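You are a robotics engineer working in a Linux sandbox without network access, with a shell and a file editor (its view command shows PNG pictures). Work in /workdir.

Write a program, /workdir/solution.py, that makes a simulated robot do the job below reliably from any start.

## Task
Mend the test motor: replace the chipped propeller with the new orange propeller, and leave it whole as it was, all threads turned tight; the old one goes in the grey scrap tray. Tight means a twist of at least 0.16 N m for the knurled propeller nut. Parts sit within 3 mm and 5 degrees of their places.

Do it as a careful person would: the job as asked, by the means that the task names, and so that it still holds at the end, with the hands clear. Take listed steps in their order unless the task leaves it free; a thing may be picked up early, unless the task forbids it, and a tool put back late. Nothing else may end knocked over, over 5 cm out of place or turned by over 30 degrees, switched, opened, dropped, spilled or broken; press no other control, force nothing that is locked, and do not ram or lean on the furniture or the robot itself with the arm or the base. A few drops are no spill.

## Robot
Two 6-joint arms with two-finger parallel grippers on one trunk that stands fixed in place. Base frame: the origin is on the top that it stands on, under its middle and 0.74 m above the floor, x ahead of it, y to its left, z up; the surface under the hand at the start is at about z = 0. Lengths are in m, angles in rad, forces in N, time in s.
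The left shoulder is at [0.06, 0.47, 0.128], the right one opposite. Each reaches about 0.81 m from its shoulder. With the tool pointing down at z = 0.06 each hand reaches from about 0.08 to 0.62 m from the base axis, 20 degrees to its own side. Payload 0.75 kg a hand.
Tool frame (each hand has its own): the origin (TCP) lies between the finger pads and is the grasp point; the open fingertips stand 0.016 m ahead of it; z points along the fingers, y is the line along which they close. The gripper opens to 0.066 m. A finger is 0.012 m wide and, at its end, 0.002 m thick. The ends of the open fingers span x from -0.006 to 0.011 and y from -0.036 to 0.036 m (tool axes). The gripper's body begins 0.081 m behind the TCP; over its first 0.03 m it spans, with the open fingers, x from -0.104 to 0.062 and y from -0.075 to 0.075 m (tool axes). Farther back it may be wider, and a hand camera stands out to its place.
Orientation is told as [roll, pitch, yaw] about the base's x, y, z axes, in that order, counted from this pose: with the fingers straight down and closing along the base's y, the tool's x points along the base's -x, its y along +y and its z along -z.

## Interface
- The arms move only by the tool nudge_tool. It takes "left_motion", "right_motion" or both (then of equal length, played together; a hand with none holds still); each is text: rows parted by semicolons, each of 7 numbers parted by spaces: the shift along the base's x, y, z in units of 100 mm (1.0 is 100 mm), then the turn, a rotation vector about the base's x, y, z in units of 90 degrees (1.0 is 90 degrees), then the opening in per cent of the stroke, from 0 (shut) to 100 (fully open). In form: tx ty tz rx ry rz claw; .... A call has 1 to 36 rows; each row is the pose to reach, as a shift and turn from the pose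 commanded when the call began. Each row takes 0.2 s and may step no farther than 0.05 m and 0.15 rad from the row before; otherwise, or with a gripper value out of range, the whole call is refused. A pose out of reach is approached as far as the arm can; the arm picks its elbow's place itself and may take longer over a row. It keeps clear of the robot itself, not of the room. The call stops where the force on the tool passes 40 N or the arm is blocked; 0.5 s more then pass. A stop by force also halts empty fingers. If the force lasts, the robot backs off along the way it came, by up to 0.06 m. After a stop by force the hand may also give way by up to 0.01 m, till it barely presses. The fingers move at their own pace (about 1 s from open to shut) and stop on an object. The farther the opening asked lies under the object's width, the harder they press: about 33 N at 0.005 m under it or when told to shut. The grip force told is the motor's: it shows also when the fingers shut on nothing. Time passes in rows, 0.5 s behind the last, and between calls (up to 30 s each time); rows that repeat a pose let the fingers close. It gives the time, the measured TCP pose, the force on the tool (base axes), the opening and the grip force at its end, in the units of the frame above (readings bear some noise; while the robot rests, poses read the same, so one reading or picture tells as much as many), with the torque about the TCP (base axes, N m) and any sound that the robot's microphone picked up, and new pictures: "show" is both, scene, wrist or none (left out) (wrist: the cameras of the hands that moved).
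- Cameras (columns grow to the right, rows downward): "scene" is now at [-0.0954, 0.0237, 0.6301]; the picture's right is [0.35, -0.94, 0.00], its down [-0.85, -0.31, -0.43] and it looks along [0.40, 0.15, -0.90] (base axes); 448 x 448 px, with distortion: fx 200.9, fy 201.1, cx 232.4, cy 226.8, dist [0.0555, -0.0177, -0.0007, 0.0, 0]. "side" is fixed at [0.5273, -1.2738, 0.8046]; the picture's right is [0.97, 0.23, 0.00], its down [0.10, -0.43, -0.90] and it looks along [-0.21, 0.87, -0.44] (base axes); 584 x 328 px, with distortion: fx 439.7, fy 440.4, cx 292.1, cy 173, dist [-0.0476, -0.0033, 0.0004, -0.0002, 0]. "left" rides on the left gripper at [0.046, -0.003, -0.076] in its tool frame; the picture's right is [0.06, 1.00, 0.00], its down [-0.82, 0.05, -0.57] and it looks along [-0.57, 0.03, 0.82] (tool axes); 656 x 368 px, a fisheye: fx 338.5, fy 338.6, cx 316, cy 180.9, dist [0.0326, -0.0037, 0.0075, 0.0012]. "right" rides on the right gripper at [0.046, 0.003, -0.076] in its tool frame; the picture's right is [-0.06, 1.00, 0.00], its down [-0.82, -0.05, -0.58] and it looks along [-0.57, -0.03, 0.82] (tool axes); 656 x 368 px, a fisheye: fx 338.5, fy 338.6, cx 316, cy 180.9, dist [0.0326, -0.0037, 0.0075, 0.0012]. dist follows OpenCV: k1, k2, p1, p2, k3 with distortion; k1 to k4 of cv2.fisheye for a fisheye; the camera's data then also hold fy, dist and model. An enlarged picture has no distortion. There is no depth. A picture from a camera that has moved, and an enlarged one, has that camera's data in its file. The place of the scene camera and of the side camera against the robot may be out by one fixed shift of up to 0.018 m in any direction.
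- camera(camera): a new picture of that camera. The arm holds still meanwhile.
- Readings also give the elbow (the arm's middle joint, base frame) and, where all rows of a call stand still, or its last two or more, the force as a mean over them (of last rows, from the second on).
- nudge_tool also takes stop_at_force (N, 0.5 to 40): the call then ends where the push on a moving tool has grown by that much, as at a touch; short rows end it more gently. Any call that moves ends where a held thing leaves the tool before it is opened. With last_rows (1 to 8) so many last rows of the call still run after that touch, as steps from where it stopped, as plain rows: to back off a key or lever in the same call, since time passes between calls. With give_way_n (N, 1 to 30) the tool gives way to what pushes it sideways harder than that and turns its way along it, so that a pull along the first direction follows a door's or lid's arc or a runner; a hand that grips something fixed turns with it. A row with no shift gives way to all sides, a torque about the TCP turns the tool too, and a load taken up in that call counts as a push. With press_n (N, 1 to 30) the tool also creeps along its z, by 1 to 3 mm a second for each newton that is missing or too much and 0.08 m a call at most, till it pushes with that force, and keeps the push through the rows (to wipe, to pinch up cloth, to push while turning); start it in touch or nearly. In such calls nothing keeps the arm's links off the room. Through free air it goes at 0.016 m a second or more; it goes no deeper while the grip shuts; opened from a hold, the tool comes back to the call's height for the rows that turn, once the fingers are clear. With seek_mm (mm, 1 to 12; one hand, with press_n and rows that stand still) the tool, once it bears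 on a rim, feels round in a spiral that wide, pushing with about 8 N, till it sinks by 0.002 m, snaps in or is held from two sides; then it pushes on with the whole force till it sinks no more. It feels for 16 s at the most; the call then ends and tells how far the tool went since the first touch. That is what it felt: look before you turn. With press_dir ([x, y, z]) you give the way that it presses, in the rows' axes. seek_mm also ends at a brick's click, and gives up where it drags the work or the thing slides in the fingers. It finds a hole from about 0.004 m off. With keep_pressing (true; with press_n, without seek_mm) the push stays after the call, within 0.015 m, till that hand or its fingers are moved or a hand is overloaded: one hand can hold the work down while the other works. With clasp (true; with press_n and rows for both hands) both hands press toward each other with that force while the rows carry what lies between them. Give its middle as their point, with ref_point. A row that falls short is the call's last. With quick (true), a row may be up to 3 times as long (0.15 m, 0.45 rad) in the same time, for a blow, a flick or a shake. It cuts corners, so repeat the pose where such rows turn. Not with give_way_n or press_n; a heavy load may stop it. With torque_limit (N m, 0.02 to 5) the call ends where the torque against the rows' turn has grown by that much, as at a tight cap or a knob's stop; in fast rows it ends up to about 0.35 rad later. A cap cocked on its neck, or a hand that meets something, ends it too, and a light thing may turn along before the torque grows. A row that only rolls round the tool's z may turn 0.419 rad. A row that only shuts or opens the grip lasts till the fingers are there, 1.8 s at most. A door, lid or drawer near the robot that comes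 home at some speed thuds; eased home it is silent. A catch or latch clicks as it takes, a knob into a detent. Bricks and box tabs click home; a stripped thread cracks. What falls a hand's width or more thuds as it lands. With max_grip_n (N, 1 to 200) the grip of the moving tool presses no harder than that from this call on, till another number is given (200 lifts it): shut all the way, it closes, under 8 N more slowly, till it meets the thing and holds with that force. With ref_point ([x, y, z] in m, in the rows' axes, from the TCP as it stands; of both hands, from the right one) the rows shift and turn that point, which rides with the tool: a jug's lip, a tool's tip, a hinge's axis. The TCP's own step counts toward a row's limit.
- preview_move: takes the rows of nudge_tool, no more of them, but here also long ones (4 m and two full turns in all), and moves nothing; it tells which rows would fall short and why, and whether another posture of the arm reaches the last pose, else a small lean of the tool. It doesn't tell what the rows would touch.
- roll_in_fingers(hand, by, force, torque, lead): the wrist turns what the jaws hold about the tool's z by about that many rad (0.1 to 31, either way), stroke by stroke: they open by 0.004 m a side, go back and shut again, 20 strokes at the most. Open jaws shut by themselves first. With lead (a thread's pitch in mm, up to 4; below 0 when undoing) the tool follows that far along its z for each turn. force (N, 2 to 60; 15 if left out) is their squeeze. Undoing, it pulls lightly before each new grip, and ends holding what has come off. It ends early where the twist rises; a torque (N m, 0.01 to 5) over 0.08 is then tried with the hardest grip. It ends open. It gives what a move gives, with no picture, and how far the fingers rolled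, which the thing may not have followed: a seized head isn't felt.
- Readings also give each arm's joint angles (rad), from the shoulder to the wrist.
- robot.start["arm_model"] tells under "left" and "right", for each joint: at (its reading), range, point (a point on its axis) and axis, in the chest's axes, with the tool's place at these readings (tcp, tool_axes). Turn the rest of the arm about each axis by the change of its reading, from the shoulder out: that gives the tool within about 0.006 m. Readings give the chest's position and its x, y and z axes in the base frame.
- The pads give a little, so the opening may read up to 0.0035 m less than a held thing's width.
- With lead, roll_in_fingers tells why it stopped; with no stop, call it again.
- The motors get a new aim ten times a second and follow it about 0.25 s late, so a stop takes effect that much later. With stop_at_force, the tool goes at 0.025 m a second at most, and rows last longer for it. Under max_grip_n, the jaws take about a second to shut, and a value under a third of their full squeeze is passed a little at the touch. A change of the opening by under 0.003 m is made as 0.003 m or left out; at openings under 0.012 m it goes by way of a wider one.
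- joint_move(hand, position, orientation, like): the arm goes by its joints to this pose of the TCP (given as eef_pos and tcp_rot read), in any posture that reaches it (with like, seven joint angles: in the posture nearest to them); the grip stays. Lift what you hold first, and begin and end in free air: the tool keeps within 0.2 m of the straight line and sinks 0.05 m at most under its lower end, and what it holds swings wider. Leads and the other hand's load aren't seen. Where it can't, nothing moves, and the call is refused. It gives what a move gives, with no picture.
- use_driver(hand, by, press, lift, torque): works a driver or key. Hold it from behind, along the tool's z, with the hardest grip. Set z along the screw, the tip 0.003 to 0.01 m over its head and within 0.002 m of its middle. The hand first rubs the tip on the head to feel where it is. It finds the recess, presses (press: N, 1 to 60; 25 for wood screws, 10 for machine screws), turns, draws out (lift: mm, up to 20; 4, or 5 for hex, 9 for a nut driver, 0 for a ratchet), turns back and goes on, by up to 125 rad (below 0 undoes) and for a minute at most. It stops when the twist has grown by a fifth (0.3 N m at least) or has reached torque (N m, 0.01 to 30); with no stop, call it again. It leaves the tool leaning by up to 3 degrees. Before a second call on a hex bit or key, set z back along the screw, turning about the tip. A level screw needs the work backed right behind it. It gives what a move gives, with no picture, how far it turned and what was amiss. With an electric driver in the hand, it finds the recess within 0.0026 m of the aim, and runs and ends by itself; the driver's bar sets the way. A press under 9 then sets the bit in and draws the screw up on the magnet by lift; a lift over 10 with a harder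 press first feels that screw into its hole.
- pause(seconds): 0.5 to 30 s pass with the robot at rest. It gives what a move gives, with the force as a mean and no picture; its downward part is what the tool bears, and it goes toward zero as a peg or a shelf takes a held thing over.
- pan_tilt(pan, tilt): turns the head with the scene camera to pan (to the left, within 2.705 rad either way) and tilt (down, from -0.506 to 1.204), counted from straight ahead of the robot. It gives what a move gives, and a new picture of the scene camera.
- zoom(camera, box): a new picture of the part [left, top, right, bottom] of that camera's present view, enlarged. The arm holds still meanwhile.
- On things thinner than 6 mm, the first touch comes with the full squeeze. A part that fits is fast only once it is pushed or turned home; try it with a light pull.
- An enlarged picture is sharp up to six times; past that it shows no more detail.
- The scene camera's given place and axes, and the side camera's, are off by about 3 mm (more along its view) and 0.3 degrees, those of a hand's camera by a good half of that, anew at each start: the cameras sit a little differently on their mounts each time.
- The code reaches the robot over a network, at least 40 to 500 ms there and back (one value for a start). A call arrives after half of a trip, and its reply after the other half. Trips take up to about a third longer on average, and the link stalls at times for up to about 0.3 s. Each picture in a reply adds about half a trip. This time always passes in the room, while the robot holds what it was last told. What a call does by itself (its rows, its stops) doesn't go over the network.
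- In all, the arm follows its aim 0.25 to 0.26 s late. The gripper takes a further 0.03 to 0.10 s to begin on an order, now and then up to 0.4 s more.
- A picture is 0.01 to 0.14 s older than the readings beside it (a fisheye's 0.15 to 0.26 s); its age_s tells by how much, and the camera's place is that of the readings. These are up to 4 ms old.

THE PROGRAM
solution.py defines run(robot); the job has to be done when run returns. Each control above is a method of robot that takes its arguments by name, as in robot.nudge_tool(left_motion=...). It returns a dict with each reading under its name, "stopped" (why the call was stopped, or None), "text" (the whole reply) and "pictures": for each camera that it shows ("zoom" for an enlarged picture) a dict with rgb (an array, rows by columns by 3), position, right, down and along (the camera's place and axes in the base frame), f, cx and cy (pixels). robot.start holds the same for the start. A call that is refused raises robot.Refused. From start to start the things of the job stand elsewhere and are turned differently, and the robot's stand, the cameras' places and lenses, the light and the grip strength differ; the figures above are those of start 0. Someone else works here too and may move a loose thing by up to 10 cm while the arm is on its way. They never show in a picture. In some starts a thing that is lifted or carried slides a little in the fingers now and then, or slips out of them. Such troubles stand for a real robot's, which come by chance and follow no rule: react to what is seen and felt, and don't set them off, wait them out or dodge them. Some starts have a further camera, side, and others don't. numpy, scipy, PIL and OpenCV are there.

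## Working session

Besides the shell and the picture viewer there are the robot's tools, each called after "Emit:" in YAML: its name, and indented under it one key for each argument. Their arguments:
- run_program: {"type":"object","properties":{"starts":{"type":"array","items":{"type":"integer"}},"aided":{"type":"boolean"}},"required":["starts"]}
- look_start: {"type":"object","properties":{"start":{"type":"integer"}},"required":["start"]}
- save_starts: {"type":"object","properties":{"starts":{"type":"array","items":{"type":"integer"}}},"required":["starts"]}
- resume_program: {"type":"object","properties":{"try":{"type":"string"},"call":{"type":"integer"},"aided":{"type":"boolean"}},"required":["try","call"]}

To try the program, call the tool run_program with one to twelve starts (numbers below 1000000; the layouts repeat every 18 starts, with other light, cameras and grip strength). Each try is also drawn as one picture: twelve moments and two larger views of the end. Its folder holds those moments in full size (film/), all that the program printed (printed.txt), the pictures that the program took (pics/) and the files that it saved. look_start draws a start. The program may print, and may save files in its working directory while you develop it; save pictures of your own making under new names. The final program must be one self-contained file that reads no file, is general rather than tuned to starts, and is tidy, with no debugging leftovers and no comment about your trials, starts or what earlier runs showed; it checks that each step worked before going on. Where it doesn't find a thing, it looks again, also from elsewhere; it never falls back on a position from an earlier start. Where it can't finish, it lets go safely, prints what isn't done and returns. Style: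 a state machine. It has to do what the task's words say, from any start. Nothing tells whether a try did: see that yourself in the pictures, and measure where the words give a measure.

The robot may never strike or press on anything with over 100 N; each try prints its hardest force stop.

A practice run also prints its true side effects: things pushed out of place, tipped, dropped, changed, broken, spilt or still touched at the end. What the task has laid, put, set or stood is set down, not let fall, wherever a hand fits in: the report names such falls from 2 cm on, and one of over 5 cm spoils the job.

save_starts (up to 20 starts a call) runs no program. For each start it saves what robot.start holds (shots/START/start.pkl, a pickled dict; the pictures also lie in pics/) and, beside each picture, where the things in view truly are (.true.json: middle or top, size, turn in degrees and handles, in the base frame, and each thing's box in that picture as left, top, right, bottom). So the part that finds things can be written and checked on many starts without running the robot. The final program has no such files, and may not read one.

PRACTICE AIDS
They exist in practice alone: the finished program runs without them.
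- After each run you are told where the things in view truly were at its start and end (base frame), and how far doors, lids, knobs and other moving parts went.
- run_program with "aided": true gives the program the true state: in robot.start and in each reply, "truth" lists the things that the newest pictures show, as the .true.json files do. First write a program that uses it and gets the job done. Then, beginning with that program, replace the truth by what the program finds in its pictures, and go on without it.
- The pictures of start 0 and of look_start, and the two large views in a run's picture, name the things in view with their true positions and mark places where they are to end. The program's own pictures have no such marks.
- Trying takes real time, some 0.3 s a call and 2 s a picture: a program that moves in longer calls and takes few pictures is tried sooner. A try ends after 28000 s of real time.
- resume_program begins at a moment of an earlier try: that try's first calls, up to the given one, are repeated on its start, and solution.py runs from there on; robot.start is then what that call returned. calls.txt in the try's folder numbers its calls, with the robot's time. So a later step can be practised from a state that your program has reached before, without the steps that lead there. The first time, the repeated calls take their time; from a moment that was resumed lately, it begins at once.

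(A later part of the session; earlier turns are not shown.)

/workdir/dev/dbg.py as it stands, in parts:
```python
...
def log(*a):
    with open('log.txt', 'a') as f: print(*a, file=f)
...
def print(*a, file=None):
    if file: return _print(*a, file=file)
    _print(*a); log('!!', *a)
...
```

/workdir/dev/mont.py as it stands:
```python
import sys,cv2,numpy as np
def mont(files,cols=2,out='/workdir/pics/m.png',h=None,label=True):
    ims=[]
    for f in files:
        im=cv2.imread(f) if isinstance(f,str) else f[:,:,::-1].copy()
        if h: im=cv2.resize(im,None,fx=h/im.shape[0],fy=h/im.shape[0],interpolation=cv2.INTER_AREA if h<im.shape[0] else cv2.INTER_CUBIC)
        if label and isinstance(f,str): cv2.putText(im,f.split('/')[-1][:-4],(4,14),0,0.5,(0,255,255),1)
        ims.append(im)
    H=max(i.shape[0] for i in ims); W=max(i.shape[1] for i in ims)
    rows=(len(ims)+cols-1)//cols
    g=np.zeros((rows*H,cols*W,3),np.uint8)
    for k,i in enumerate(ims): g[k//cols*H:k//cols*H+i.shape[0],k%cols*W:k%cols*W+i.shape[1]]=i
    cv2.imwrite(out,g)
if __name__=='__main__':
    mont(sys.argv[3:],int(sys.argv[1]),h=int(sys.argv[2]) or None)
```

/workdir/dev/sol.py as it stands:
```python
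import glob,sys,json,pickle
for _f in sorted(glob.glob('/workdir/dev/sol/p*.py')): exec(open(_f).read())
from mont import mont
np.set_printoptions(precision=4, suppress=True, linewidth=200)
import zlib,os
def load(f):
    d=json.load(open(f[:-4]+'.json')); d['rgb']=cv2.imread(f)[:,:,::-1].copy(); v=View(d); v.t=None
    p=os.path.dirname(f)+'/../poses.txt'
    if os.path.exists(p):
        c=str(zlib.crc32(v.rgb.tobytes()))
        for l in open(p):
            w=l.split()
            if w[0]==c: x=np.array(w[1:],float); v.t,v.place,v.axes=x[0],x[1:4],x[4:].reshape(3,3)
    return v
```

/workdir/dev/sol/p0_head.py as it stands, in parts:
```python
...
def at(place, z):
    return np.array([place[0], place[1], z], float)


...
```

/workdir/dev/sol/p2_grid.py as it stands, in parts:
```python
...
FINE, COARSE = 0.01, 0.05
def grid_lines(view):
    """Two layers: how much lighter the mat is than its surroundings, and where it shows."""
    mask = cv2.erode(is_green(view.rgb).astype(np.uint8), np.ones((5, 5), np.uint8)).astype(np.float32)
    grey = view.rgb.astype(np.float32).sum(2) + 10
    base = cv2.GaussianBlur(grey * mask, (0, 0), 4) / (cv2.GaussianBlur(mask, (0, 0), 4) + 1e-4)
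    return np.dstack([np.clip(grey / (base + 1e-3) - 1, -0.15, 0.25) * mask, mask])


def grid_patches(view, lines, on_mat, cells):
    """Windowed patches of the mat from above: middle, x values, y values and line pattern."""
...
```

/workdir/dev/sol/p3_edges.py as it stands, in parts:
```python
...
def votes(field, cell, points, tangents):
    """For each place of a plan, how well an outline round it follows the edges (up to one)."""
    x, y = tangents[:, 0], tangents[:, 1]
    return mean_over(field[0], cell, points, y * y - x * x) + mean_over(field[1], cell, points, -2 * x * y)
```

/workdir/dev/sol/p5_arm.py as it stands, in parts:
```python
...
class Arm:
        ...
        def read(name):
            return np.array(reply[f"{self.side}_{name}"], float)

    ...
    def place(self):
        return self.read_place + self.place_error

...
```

```bash
cd /workdir/dev; python3 - <<'E'
import glob,re,numpy as np
n=0;J=[]
for f in sorted(glob.glob('/workdir/runs/05[0-7]_*/log.txt')):
    L=[]
    for l in open(f):
        m=re.match(r'\s+look ([\d.]+) True \[([^]]*)\].*tcp \[([^]]*)\]',l)
        if m: L.append((float(m[1]),np.array(m[2].split(),float),np.array(m[3].split(),float)))
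    if len(L)<5: continue
    med=np.median([x[1] for x in L],0); n+=len(L)
    for t,e,p in L:
        if np.abs(e-med)[:2].max()>8.5: J.append((f.split('/')[3],t,(e-med).round(0),p[2]))
print(n,len(J))
for j in J[:30]: print(*j)
E
```

```text
2684 29
051_start133 221.4 [-15.  -4.  -8.] 140.9
051_start133 224.9 [-13. -10.  -6.] 93.3
051_start138 310.9 [ 7. 11. -6.] 141.8
051_start138 316.5 [11. 13. -4.] 40.4
051_start138 790.2 [ -0. -10.   0.] 42.9
051_start138 814.5 [14. -4. 11.] 160.0
051_start138 820.2 [13. -1.  6.] 33.2
051_start138 1009.5 [13. -5. 11.] 161.2
051_start138 1015.3 [13. -1.  7.] 32.0
051_start140 278.1 [-1. 17. -4.] 38.0
051_start142 238.0 [ 1.  9. -6.] 147.4
051_start142 671.2 [ 1.  9. -6.] 147.8
054_start144 225.2 [ 4.  9. -6.] 141.6
054_start144 229.1 [ 8. 12. -3.] 44.0
054_start151 241.5 [ -1. -10.   9.] 159.1
054_start151 246.0 [ -4. -11.   6.] 38.1
054_start151 733.8 [ -1. -10.  10.] 157.8
054_start151 738.2 [ -4. -11.   6.] 37.7
055_start156 328.2 [-2. 10. -7.] 141.4
055_start156 333.1 [ 1. 13. -5.] 34.3
055_start156 508.6 [-1. -9. -0.] 148.6
055_start156 514.4 [-1. -9.  0.] 149.4
055_start156 649.0 [-0. 11. -6.] 142.0
055_start156 654.0 [ 1. 13. -5.] 34.2
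055_start160 827.5 [-9. -4.  3.] 41.7
057_start0 452.0 [ 1.  9. -1.] 39.2
057_start0 466.7 [ 4.  9. -6.] 144.7
057_start0 471.2 [ 5. 13. -3.] 43.5
057_start3 445.2 [ -6. -22.  -3.] 41.1
```

```bash
cd /workdir/dev; cat > t_coarse.py <<'E'
exec(open('/workdir/dev/sol.py').read())
import random
def vts(view):
    lines=grid_lines(view); count=5; votes=np.zeros((2,count)); n=np.zeros((2,count))
    for _, xs, ys, pattern in grid_patches(view, lines, lambda x,y: x<9, 36):
        for axis, (values, profile) in enumerate(((xs, pattern.sum(1)), (ys, pattern.sum(0)))):
            line = np.round(values / FINE).astype(int)
            close = np.abs(values / FINE - line) < 0.16
            np.add.at(votes[axis], line[close] % count, profile[close])
    return votes/votes.max(1,keepdims=True)
def pics(run):
    P=[l.split() for l in open(f'/workdir/runs/{run}/poses.txt')]
    for f in sorted(glob.glob(f'/workdir/runs/{run}/pics/*_left.png')):
        v=load(f)
        if v.t is not None: yield f,v
for run,ts in (('051_start140',[278.1]),('057_start3',[445.2]),('051_start138',[790.2]),('055_start160',[827.5])):
    R=[]
    for f,v in pics(run):
        if v.t in ts: print(run,v.t,np.round(vts(v),2).tolist())
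        elif v.place[2]<0.14: R.append(np.sort(vts(v),1)[:,-2].max())
        elif random.random()<0.2: R.append(-np.sort(vts(v),1)[:,-2].max())
    print('   second best, low:',np.round(sorted(x for x in R if x>0),2),'high',np.round(sorted(-x for x in R if x<0)[-4:],2))
E
python3 t_coarse.py
```

```text
051_start140 278.1 [[1.0, 0.36, 0.32, 0.36, 0.45], [1.0, 0.17, 0.15, 0.19, 0.28]]
   second best, low: [0.28 0.28 0.31 0.36 0.37 0.49 0.85] high [0.34 0.36 0.42 0.88]
057_start3 445.2 [[1.0, 0.41, 0.34, 0.17, 0.49], [1.0, 0.59, 0.41, 0.84, 0.16]]
   second best, low: [0.3  0.3  0.34 0.42 0.43 0.43 0.44 0.48 0.49 0.5  0.51 0.55 0.68 0.76 0.98] high [0.36 0.37 0.43 0.44]
051_start138 790.2 [[1.0, 0.48, 0.42, 0.5, 0.23], [1.0, 0.46, 0.51, 0.46, 0.59]]
   second best, low: [0.23 0.27 0.28 0.29 0.31 0.31 0.33 0.34 0.35 0.35 0.36 0.54 0.63 0.91 0.96] high [0.3  0.33 0.42 0.5 ]
055_start160 827.5 [[1.0, 0.49, 0.19, 0.14, 0.31], [1.0, 0.31, 0.15, 0.02, -0.03]]
   second best, low: [0.19 0.2  0.25 0.28 0.3  0.31 0.32 0.34 0.35 0.46 0.55 0.68] high [0.31 0.33 0.39 0.93]
```

```bash
cd /workdir/dev; ls; wc -l sol/*; cat build.sh; cat sol/p0_head.py
```

```text
005_start0.npy
005_start4.npy
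018_start0.views.pkl
a10.py
a11.py
a2.py
a3.py
a4.py
a5.py
a6.py
a7.py
a8.py
a9.py
b1.py
b2.py
b3.py
b4.py
b5.py
b6.py
b7.py
b8.py
base.py
build.sh
cam.py
dbg.py
e1.py
e10.py
e11.py
e12.py
e13.py
e14.py
e15.py
e16.py
e17.py
e18.py
e19.py
e2.py
e20.py
e21.py
e22.py
e3.py
e4.py
e5.py
e6.py
e7.py
e8.py
e9.py
ed.py
edges.py
f_drop.py
f_flip.py
f_joint.py
f_loop.py
f_stop.py
grid.py
hand.py
hand2.py
lp.sh
mont.py
off.py
ring.py
rings.pkl
show.py
sink.pkl
sinks.sh
sol
sol.py
sol_bak1
sol_bak2
sol_bak3
sol_bak4
st.sh
t1.py
t2.py
t3.py
t4.py
t5.py
t6.py
t_a.py
t_blade.py
t_blade2.py
t_coarse.py
t_col.py
t_cs.py
t_h.py
t_h2.py
t_like.py
t_mc.py
t_reg.py
t_rim0.py
t_rim1.py
t_ring.py
t_shaft.py
t_sink.py
t_tip.py
t_tip2.py
t_tip3.py
t_tip4.py
t_wa.py
t_wall.py
   91 sol/p0_head.py
   93 sol/p1_view.py
  112 sol/p2_grid.py
   72 sol/p3_edges.py
  251 sol/p4_find.py
  272 sol/p5_arm.py
  110 sol/p6_eyes.py
  899 sol/p7_job.py
 1900 total
#!/bin/bash
# build.sh final | dev | RUN STATE
cd /workdir/dev
if [ "$1" = final ]; then cat sol/p*.py > ../solution.py; exit; fi
cat sol/p*.py dbg.py > ../solution.py
if [ "$1" != dev ]; then
  sed -i "s#^RESUME = None#RESUME = '/workdir/runs/$1/state$2.pkl'#" ../solution.py
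  T=$(grep "^== $2 t=" ../runs/$1/log.txt | sed 's/.* t=\([0-9.]*\).*/\1/')
  grep " $T s" ../runs/$1/calls.txt | tail -3
fi
python3 -m py_compile ../solution.py
if [ -n "$FAULT" ]; then python3 - <<'P'
import os
s=open('/workdir/solution.py').read()
open('/workdir/solution.py','w').write(s.replace('FAULT = None','FAULT = '+repr(open(os.environ['FAULT']).read())))
P
fi
"""Replace the chipped propeller of the test motor, with the left arm.

The grid of the cutting mat tells where the hand's camera truly is, so all places
are kept in the frame of that grid.  Lengths are in m, angles in rad, forces in N.
"""
import math
from collections import Counter
from dataclasses import dataclass, replace
from enum import Enum, auto
from functools import cache

import cv2
import numpy as np
from scipy.spatial.transform import Rotation

UP = np.array([0.0, 0.0, 1.0])
FINGERS_DOWN = np.diag([-1.0, 1.0, -1.0])


class Trouble(Exception):
    """A step did not work out."""


# ---------------------------------------------------------------- geometry

def turn_by(vector):
    return Rotation.from_rotvec(vector).as_matrix()


def turn_of(matrix):
    return Rotation.from_matrix(matrix).as_rotvec()


def tool_axes(yaw, pitch=0.0):
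    """The hand's camera looks toward yaw; pitch swings the fingertips that way, about their closing line."""
    return turn_by(yaw * UP) @ turn_by([0, -pitch, 0]) @ FINGERS_DOWN


def yaw_of(axes):
    return math.atan2(-axes[0, 1], axes[1, 1])


def pitch_of(axes):
    return math.atan2(-axes[2, 0], -axes[2, 2])


def heading(yaw):
    return np.array([math.cos(yaw), math.sin(yaw), 0.0])


def unit(vectors):
    return vectors / (np.linalg.norm(vectors, axis=-1, keepdims=True) + 1e-12)


def bearing(vector):
    return math.atan2(vector[1], vector[0])


def nearest(angle, to=0.0, period=2 * math.pi):
    return to + (angle - to + period / 2) % period - period / 2


def at(place, z):
    return np.array([place[0], place[1], z], float)


def apart(a, b):
    return math.hypot(a[0] - b[0], a[1] - b[1])


def box_gap(points, place, yaw, box):
    """How far the nearest point is from a level box (half length, half width, bottom, top); below zero inside."""
    half_length, half_width, bottom, top = box
    local = (points - at(place, place[2] + (bottom + top) / 2)) @ turn_by(yaw * UP)
    beyond = np.abs(local) - [half_length, half_width, (top - bottom) / 2]
    return float(np.min(np.linalg.norm(np.maximum(beyond, 0), axis=1) + np.minimum(beyond.max(1), 0)))


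def robust_fit(residuals, scale, prior, start=None):
    """Least squares that shrugs off outliers; the unknowns are drawn toward zero by their prior."""
    pull = 1 / np.asarray(prior, float) ** 2
    x = np.zeros(len(pull)) if start is None else np.array(start, float)
    for k in range(8):
        r = residuals(x)
        slope = np.column_stack([(residuals(x + 1e-5 * e) - r) / 1e-5 for e in np.eye(len(x))])
        weight = 1 / (1 + (r / (scale * max(1.0, 4 / (1 + k)))) ** 2) ** 2 / scale ** 2
        weighted = (slope * weight[:, None]).T
        x -= np.linalg.solve(weighted @ slope + np.diag(pull), weighted @ r + pull * x)
    return x, residuals(x)
```

```bash
cd /workdir/dev; sed -n 1,420p sol/p7_job.py
```

```text
# ---------------------------------------------------------------- the job

REST = np.array([0.26, 0.42, 0.30])
OTHER_REST = np.array([0.28, -0.42, 0.28])
PINCH = np.array([0.003, 0.0, 0.0174])   # the fingertips' middle, in the tool's axes
TRAVEL_HEIGHT, HOVER_HEIGHT = 0.185, 0.15
STROKE_END = 2.85
TURNING_HEIGHT = 0.115                   # of the TCP while it turns the nut, the fingertips clear of the blades
TURNING_STRETCH = 0.594                  # a longer reach for it, so that the hand leans less
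NUT_RUN = 0.008                          # how far the nut rises till it is off the thread
THREAD_PITCH = 0.00125
TIGHT, TIGHT_AIM = 0.17, 0.19            # N m
BLADES_TRUE = math.radians(3)
FULL_GRIP = 200
LEANS = (0.0, -0.2, 0.2, -0.4, 0.4, -0.6, 0.6)
TIP_BACK, TIP_FORTH = -0.66, 0.87        # how far the hand can pitch with its fingertips on the table
WALL_BEYOND_MAT = 0.215                  # the room's side wall stands no nearer to the mat's left edge
PATIENCE = 10                            # how often one step is begun at the most

ORANGE = 0.005, (0, 0), (0.85, 9)        # the radius at which a tint is read, its least and its most
BRASS = 0.007, (0.55, 0), (9, 0.62)
STEEL = 0.007, (0.72, 0.62), (9, 9)
PLATE_BOX = PLATE_HALF, PLATE_HALF, 0, PLATE_TOP
MOTOR_BOXES = [(0.035, 0.035, 0, 0.08), (0.015, 0.075, 0, 0.065), (0.014, 0.014, 0, SHAFT_TIP)]
BLADES_BOX = 0.116, 0.013, 0.076, 0.09


@cache
def hand_points(width):
    """Points on the fingers, open for a part that wide, on its way out, and on the gripper's body; in tool axes."""
    backs, sides = np.arange(0, 0.1, 0.01), (-1, 0, 1)
    fingers = [[i * (0.005 + 0.2 * back), j * (width / 2 + 0.011 + k * min(0.002 + 0.5 * back, 0.042)), -back]
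               for back in backs for i in sides for j in (-1, 1) for k in (0, 0.5, 1)]
    way_out = [[i * width / 2, 0, -back] for back in backs[4:] for i in sides]
    body = [[x, y, z] for x in np.linspace(-0.104, 0.07, 9) for y in np.linspace(-0.075, 0.075, 8)
            for z in (-0.08, -0.11)]
    wrist = [[0.045 * i, 0.045 * j, -HAND_LENGTH - 0.02] for i in sides for j in sides]
    return PINCH + np.array(fingers + way_out), np.array(body + wrist)


def standing_off(place, axes):
    """The tool's place from which its fingers point at a place on the table."""
    return place + axes[:, 2] * (HOVER_HEIGHT - place[2]) / axes[2, 2]


def pinching(underside, axes):
    """The tool's place at which the fingertips hold a part, their corners just clear of what it lies on."""
    return underside + max(0.0027, 0.001 + 0.006 * abs(axes[2, 0])) * UP - axes @ PINCH


@dataclass(eq=False)
class Part:
    name: str
    height: float
    width: float
    seat: float              # height of its underside on the motor
    rings: tuple             # radii of the edges on its top
    tint: tuple
    squeeze: float           # the grip's force while it is carried
    place: np.ndarray = None  # on the floor under its middle, while it lies about
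    yaw: float = 0.0
    tilt: float = 0.0        # of its axis toward its yaw, where it leans or stands on its rim
    balked: tuple = ()       # yaws from which it could not be seen or reached
    upside_down: bool = False

    @property
    def has_blades(self):
        return "propeller" in self.name

    @property
    def is_ring(self):
        return bool(self.rings) and not self.has_blades

    @property
    def shape(self):
        return self.rings[0], self.width / 2 - 0.0003, self.height

    @property
    def tallness(self):
        return 2 * middle_height(self.shape, self.tilt) if self.tilt else self.height

    @property
    def grip_widths(self):
        """Between which openings the fingers hold it."""
        return (self.height - 0.004, self.width + 0.004) if self.tilt else (self.width - 0.004, self.width + 0.002)

    @property
    def box(self):
        return 0.116 if self.has_blades else self.width / 2, self.width / 2, 0, self.tallness

    def find(self, view, guess, span, slack=0.0, cell=0.00025):
        """The middle of its top near a guess, and how well it fits."""
        if not self.rings:
            return find_spinner(view, guess, span, slack)
        return find_ring(view, self.rings, guess, span, slack, cell)

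    def recognise(self, view, guess, span, slack):
        """How well it fits near a guess, in shape and colour."""
        top, score = self.find(view, guess, span, slack)
        return score * self.tint_fit(view, top)

    def tint_fit(self, view, point):
        if not self.tint:
            return 1.0
        radius, least, most = self.tint
        tint = tint_round(view, point, radius)
        return 1.0 if np.all((least < tint) & (tint < most)) else 0.65

    def lie(self, view, guess, span, slack=0.0, cell=0.00025, enough=0.72):
        """The part as it seems to lie near a place on the floor, and how well that fits."""
        top, score = self.find(view, guess + self.height * UP, span, slack, cell)
        if score < enough and self.is_ring:
            place, yaw, tilt, fit = find_tipped(view, self.shape, guess, span, slack, cell)
            if fit > score and tilt > 0.3:
                return replace(self, place=place, yaw=yaw, tilt=tilt), 1.1 * fit
        return replace(self, place=top - self.height * UP, tilt=0.0), score


class State(Enum):
    SURVEY = auto()
    UNSCREW = auto()
    TAKE_OFF = auto()
    SET_ASIDE = auto()
    SCRAP = auto()
    PICK_UP = auto()
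    LAY_FLAT = auto()
    TURN_OVER = auto()
    PUT_ON = auto()
    SCREW_ON = auto()
    SNAP_ON = auto()
    SEARCH = auto()
    INSPECT = auto()
    DONE = auto()


class Job:
    """The state machine.  Each state's method notes what it achieved; the next state follows from that."""

    def __init__(self, robot):
        self.robot, self.arm = robot, Arm(robot, "left")
        self.eyes = Eyes(robot, self.arm)
        self.old = Part("chipped propeller", 0.012, 0.025, 0.077, (0.0074, 0.0111), ORANGE, 20)
        self.new = Part("new propeller", 0.012, 0.025, 0.077, (0.0074, 0.0111), ORANGE, 20)
        self.washer = Part("washer", 0.008, 0.023, 0.089, (0.0043, 0.0105), STEEL, 20)
        self.nut = Part("nut", 0.014, 0.026, 0.097, (0.0043, 0.012), BRASS, FULL_GRIP)
        self.spinner = Part("spinner", 0.048, 0.039, 0.091, (), (), 15)
        self.on_motor = [self.old, self.washer, self.nut, self.spinner]
        self.wanted = [self.new, self.washer, self.nut, self.spinner]
        self.nut_state, self.nut_rise, self.turns_undone = "tight", 0.0, 0.0
        self.stand = self.blade_yaw = self.stance = self.plan = self.tray = None
        self.held = self.hold = self.hold_pitch = self.hold_skew = self.lost = None
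        self.surveyed = self.scrapped = self.snapped = self.inspected = False
        self.awkward = self.crooked = False
        self.visits = Counter()
        self.troubles = Trouble, robot.Refused, ValueError, cv2.error

    # ---- the machine

    def next_step(self):
        stripping = self.old in self.on_motor or self.crooked or any(part.upside_down for part in self.on_motor)
        if not self.surveyed:
            return State.SURVEY, None
        if self.lost:
            return State.SEARCH, self.lost
        if self.held is self.old:
            return State.SCRAP, self.old
        if self.held and self.held.tilt:
            return State.LAY_FLAT, self.held
        if self.held and self.held.upside_down:
            return State.TURN_OVER, self.held
        if self.held:
            return (State.SET_ASIDE if stripping or self.awkward else State.PUT_ON), self.held
        if stripping:
            top = self.on_motor[-1]
            return (State.UNSCREW if top is self.nut and self.nut_state != "free" else State.TAKE_OFF), top
        if not self.scrapped:
            return State.PICK_UP, self.old
        if self.nut in self.on_motor and self.nut_state != "tight":
            return State.SCREW_ON, self.nut
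        if self.on_motor != self.wanted:
            return State.PICK_UP, self.wanted[len(self.on_motor)]
        if not self.snapped:
            return State.SNAP_ON, self.spinner
        return (State.DONE if self.inspected else State.INSPECT), None

    def work(self):
        while True:
            state, part = self.next_step()
            if state is State.DONE:
                print("The motor is mended.")
                return
            self.visits[state, part] += 1
            if self.visits[state, part] > PATIENCE:
                return self.give_up()
            try:
                getattr(self, state.name.lower())(part)
            except self.troubles as trouble:
                print(f"{state.name}{f' ({part.name})' if part else ''}: {trouble}")
                self.recover()

    def recover(self):
        """Get clear after a trouble, and note whether what was held is still there."""
        arm = self.arm
        for _ in range(2):
            try:
                arm.come_to_rest()
                if self.held and not self.holds(self.held):
                    self.lost, self.held = self.held, None
                    self.lost.place, self.lost.tilt = at(arm.place + arm.axes @ self.hold, 0), 0.0
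                    arm.least_width = -1.0
                if not self.held and arm.opening == 0:
                    if arm.width < 0.003:
                        self.rise()
                    arm.grip(max(arm.width + 0.012, 0.04))
                self.rise()
                return
            except self.troubles as trouble:
                print(f"While getting clear: {trouble}")

    def give_up(self):
        try:
            if self.held:
                self.set_aside(self.held)
            self.rest()
        except self.troubles as trouble:
            print(f"While getting clear: {trouble}")
        undone = [f"the {part.name} is not on the motor" for part in self.wanted if part not in self.on_motor]
        undone += ["the chipped propeller is not in the tray"] * (not self.scrapped)
        undone += ["the propeller is not straight"] * self.crooked
        undone += ["the nut is not tight"] * (self.nut_state != "tight")
        undone += ["the spinner has not snapped home"] * (not self.snapped)
        print("Not done: " + "; ".join(undone or ["the last check failed"]) + ".")

    # ---- getting about

    def rise(self, height=TRAVEL_HEIGHT):
        arm = self.arm
        if arm.place[2] < height - 0.01:
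            place = at(arm.place, height)
            arm.go(place, arm.reaching(place, yaw_of(arm.axes), pitch_of(arm.axes)), pace=0.015)

    def travel(self, place, yaw, pitch=0.0, about=None):
        """Up, across and down to a pose."""
        arm = self.arm
        self.rise()
        over = at(place, max(place[2], TRAVEL_HEIGHT))
        arm.go(over, arm.reaching(over, yaw, pitch, about))
        if place[2] < TRAVEL_HEIGHT:
            arm.go(place, arm.reaching(place, yaw, pitch, about))

    def hover(self, part, yaw, pitch, short=0.0):
        """Stand off from a part that lies about, the fingers pointing at it or somewhat short of it."""
        self.travel(standing_off(part.place, tool_axes(yaw, pitch)) - short * heading(yaw), yaw, pitch)

    def back_away(self):
        """Draw the hand back along its fingers, and up."""
        arm = self.arm
        place = arm.place - 0.1 * arm.axes[:, 2]
        if arm.can_take(place, arm.axes):
            arm.go(place, arm.axes, pace=0.015)
        self.rise()

    def rest(self):
        self.travel(REST + at(self.arm.place_error, 0), 0.0)

    def mat_in_view(self, place, yaw):
        """The share of free mat in what the hand's camera would show from over a place."""
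        ahead, aside = np.meshgrid(np.linspace(-0.02, 0.2, 12), np.linspace(-0.14, 0.14, 15))
        points = at(place, 0) + ahead[..., None] * heading(yaw) + aside[..., None] * heading(yaw + math.pi / 2)
        cells = (points[..., 1::-1] - [self.plan.y[0, 0], self.plan.x[0, 0]]) / self.plan.cell
        return float(np.mean(sample(self.plan.room, cells) > 0))

    def lying_about(self, but):
        return [part for part in (self.old, *self.wanted) if part.place is not None and part is not but]

    def obstacles(self, part):
        """The place, yaw and size of boxes round all that is in the way to a part."""
        middle, along = at(self.tray[0], 0), self.tray[1]
        rims = [(middle + TRAY_HALVES[k % 2] * heading(along + k * math.pi / 2), along + k * math.pi / 2,
                 (0.002, TRAY_HALVES[1 - k % 2], 0, TRAY_RIM)) for k in range(4)]
        boxes = MOTOR_BOXES + [PLATE_BOX] * (not self.on_plate(part.place)) + [BLADES_BOX] * bool(self.on_motor)
        motor = [(self.stand, self.blade_yaw, box) for box in boxes]
        return rims + motor + [(other.place, other.yaw, other.box) for other in self.lying_about(part)]

    def hindrance(self, part, axes):
        """How much the way to a part is hindered: for the arm, for its camera's sight, and by the leaning leaflet."""
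        place, off, obstacles = pinching(part.place, axes), standing_off(part.place, axes), self.obstacles(part)
        fingers, body = (np.vstack([place + (points - back * UP) @ axes.T for back in (0, 0.025, 0.05, 0.08, 0.17)])
                         for points in hand_points(part.width))
        hand = np.vstack([fingers, body])
        left = max(hand[:, 1].max(), *(self.arm.elbow_side(at(each, TRAVEL_HEIGHT), axes) for each in (place, off)))
        wall = self.eyes.mat[1, 1] + WALL_BEYOND_MAT
        gap = min(wall - left, body[:, 2].min(), *(box_gap(hand, *box) for box in obstacles))
        if gap < -0.005:
            return math.inf
        ray = np.linspace(part.place, off + axes @ self.eyes.mount, 25)[4:14]
        sight = min(box_gap(ray, *box) for box in obstacles)
        leaflet = np.min(self.eyes.mat[1, 0] - 0.035 + 0.6 * hand[:, 2] - hand[:, 0])
        return float(np.maximum([0.006 - gap, 0.02 - gap, 0.012 - sight, 0.015 - leaflet], 0) @ [150, 20, 60, 40])

    def reaches(self, place, axes):
        """Whether the hand can stand off from a place on the table, and go down to it, with these axes."""
        arm = self.arm
        return arm.can_take(pinching(place, axes), axes) and arm.stretch(standing_off(place, axes), axes) > FOLDED

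    def approach(self, part, skew, pitch, leans=(0.0,)):
        """The yaw and pitch at a part on the table: within reach, the hand clear of everything, the mat in view."""
        ways = []
        for yaw in part.yaw + skew + np.linspace(0, 2 * math.pi, 2 if part.has_blades else 32, endpoint=False):
            appeal = self.mat_in_view(part.place, yaw) - sum(2 * math.cos(yaw - balked) ** 2 for balked in part.balked)
            appeal -= min(abs(math.sin(2 * (yaw - part.yaw))), 0.5) + abs(math.sin(yaw - part.yaw)) if part.tilt else 0
            for lean in leans:
                cost = self.hindrance(part, tool_axes(yaw, pitch + lean)) + 0.5 * (lean != 0) + abs(lean)
                ways.append((cost - appeal, yaw, pitch + lean))
        for cost, yaw, pitch in sorted(ways):
            if cost < math.inf and self.reaches(part.place, tool_axes(yaw, pitch)):
                return yaw, pitch
        raise Trouble("the hand cannot get at that place")

    def choose_stance(self):
        """The yaw and pitch at which parts go on and off the motor: across the blades, in reach, the mat in view."""
        arm, high, stances = self.arm, at(self.stand, 0.15), []
        for skew in np.arange(-0.45, 0.46, 0.05):
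            for yaw in (self.blade_yaw + skew, self.blade_yaw + skew + math.pi):
                pitches = [p for p in np.arange(0, -0.5, -0.01) if arm.stretch(high, tool_axes(yaw, p)) < STRETCH]
                if pitches and abs(arm.roll_for(high, yaw)) < STROKE_END:
                    stances.append((self.mat_in_view(high, yaw) + 3 * pitches[0] - 0.5 * abs(skew), yaw, pitches[0]))
        if not stances:
            raise Trouble("the motor is out of reach")
        self.stance = max(stances)[1:]

    def free_spot(self, part):
        """A place on the mat, and a yaw, at which a part can be set down and picked up again."""
        plan, room = self.plan, self.plan.room
        for other in self.lying_about(part):
            for along in np.linspace(-0.11, 0.11, 9) if other.has_blades else [0]:
                room = np.minimum(room, plan.distance(other.place + along * heading(other.yaw)) - 0.02)
        from_stand, from_shoulder = plan.distance(self.stand), plan.distance(self.arm.shoulder + self.arm.place_error)
        shortfalls = (0.055 - room, 0.16 - from_stand, 0.28 - from_shoulder, from_shoulder - 0.5,
                      plan.x - self.eyes.mat[1, 0] + 0.07)
        merit = -sum(np.maximum(each, 0) for each in shortfalls) - 0.03 * from_stand + 0.03 * np.minimum(room, 0.08)
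        reach = np.linspace(0, 0.11 * part.has_blades, 12)
        spots = [(*plan.best(merit - mean_over(room < 0.02, plan.cell, blade_points(yaw, reach))), yaw)
                 for yaw in np.arange(0, math.pi, 0.4)]
        return max(spots, key=lambda spot: spot[1])[::2]

    def tipping_spot(self, part):
        """A place on the mat, and a yaw, at which the hand has room to tip a part over."""
        def turns(yaw):
            return tool_axes(yaw, TIP_FORTH), tool_axes(yaw + math.pi, TIP_BACK), tool_axes(yaw)

        plan, ways, part.place = self.plan, [], None
        free = (plan.room > 0.02) & (plan.distance(self.arm.shoulder) > 0.22)
        for x, y, room in np.dstack([plan.x, plan.y, plan.room])[::9, ::9][free[::9, ::9]]:
            laid = replace(part, place=at([x, y], 0))
            for yaw in np.arange(0, 2 * math.pi, math.pi / 8):
                cost = 0.0
                for axes in turns(yaw):
                    cost += 2 * self.hindrance(laid, axes) if cost < math.inf else 0
                ways.append((cost - self.mat_in_view(laid.place, yaw) - 20 * min(room, 0.05), x, y, yaw))
        for cost, *place, yaw in sorted(ways):
            if cost < math.inf and all(self.reaches(at(place, 0), axes) for axes in turns(yaw)):
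                return at(place, 0), yaw
        raise Trouble("there is no room to turn it over")

    # ---- seeing the work

    def see_shaft(self, span=0.008):
        """Bring the shaft's place up to date, from its tip or from the spinner; gives the picture."""
        if self.spinner in self.on_motor:
            view = self.eyes.look()
            top, score = self.spinner.find(view, self.top_on_motor(self.spinner), span)
            found = score > 0.55
        else:
            view = self.eyes.close_up(at(self.stand, SHAFT_TIP - 0.004))
            top, score = find_ring(view, [TIP_RADIUS], at(self.stand, SHAFT_TIP), span, cell=0.00015)
            found = score > (0.6 if apart(top, self.stand) < 0.0025 else 0.78)
        if not found:
            self.surveyed = False
            raise Trouble("the motor does not show where it was")
        self.stand = at(top, 0)
        return view

    def see_blades(self, view):
        """Note whether the new propeller lies as the stand has it."""
        place, yaw, share = find_plate(view, self.stand, 0.002, self.blade_yaw)
        if share > 0.3 and apart(place, self.stand) < 0.003:
            self.blade_yaw = yaw
        blades, orange = blade_direction(view, at(self.stand, BLADE_HEIGHT))
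        self.crooked = bool(orange > 0.3 and abs(nearest(blades - self.blade_yaw, 0, math.pi)) > BLADES_TRUE)
        if self.crooked:
            raise Trouble("the propeller is not straight")

    def on_plate(self, place):
        return box_gap(at(place, 0.001)[None], self.stand, self.blade_yaw, PLATE_BOX) < 0

    def in_tray(self, place):
        return self.tray is not None and box_gap(at(place, 0)[None], *self.tray, (*TRAY_HALVES, -1, 1)) < 0

    def on_floor(self, place):
        """A place brought down onto the table, the stand's plate or the tray's floor."""
        return at(place, PLATE_TOP if self.on_plate(place) else TRAY_FLOOR * self.in_tray(place))

    def sight(self, part):
        """Hover over a part that lies about and note how it lies; gives the way to it, if it shows."""
        skew = nearest(self.stance[0] - self.blade_yaw, 0, math.pi) * part.has_blades
        self.open_for(part)
        yaw, pitch = self.approach(part, skew, self.stance[1], LEANS)
        self.hover(part, yaw, pitch, 0.015)
        view = self.eyes.look()
        seen, score = part.lie(view, part.place, 0.025, cell=0.0004)
        if score < 0.72:
            part.balked += (yaw,) * (self.lost is part)
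            return None
        middle = view.along_ray(seen.place + seen.tallness / 2 * UP, self.on_floor(seen.place)[2] + seen.tallness / 2)
        part.place, part.tilt = middle - seen.tallness / 2 * UP, seen.tilt
        part.yaw = blade_direction(view, middle)[0] if part.has_blades else seen.yaw
        way = self.approach(part, skew, self.stance[1], LEANS)
        if abs(nearest(way[0] - yaw)) > 0.25 or way[1] != pitch:
            self.hover(part, *way)
```

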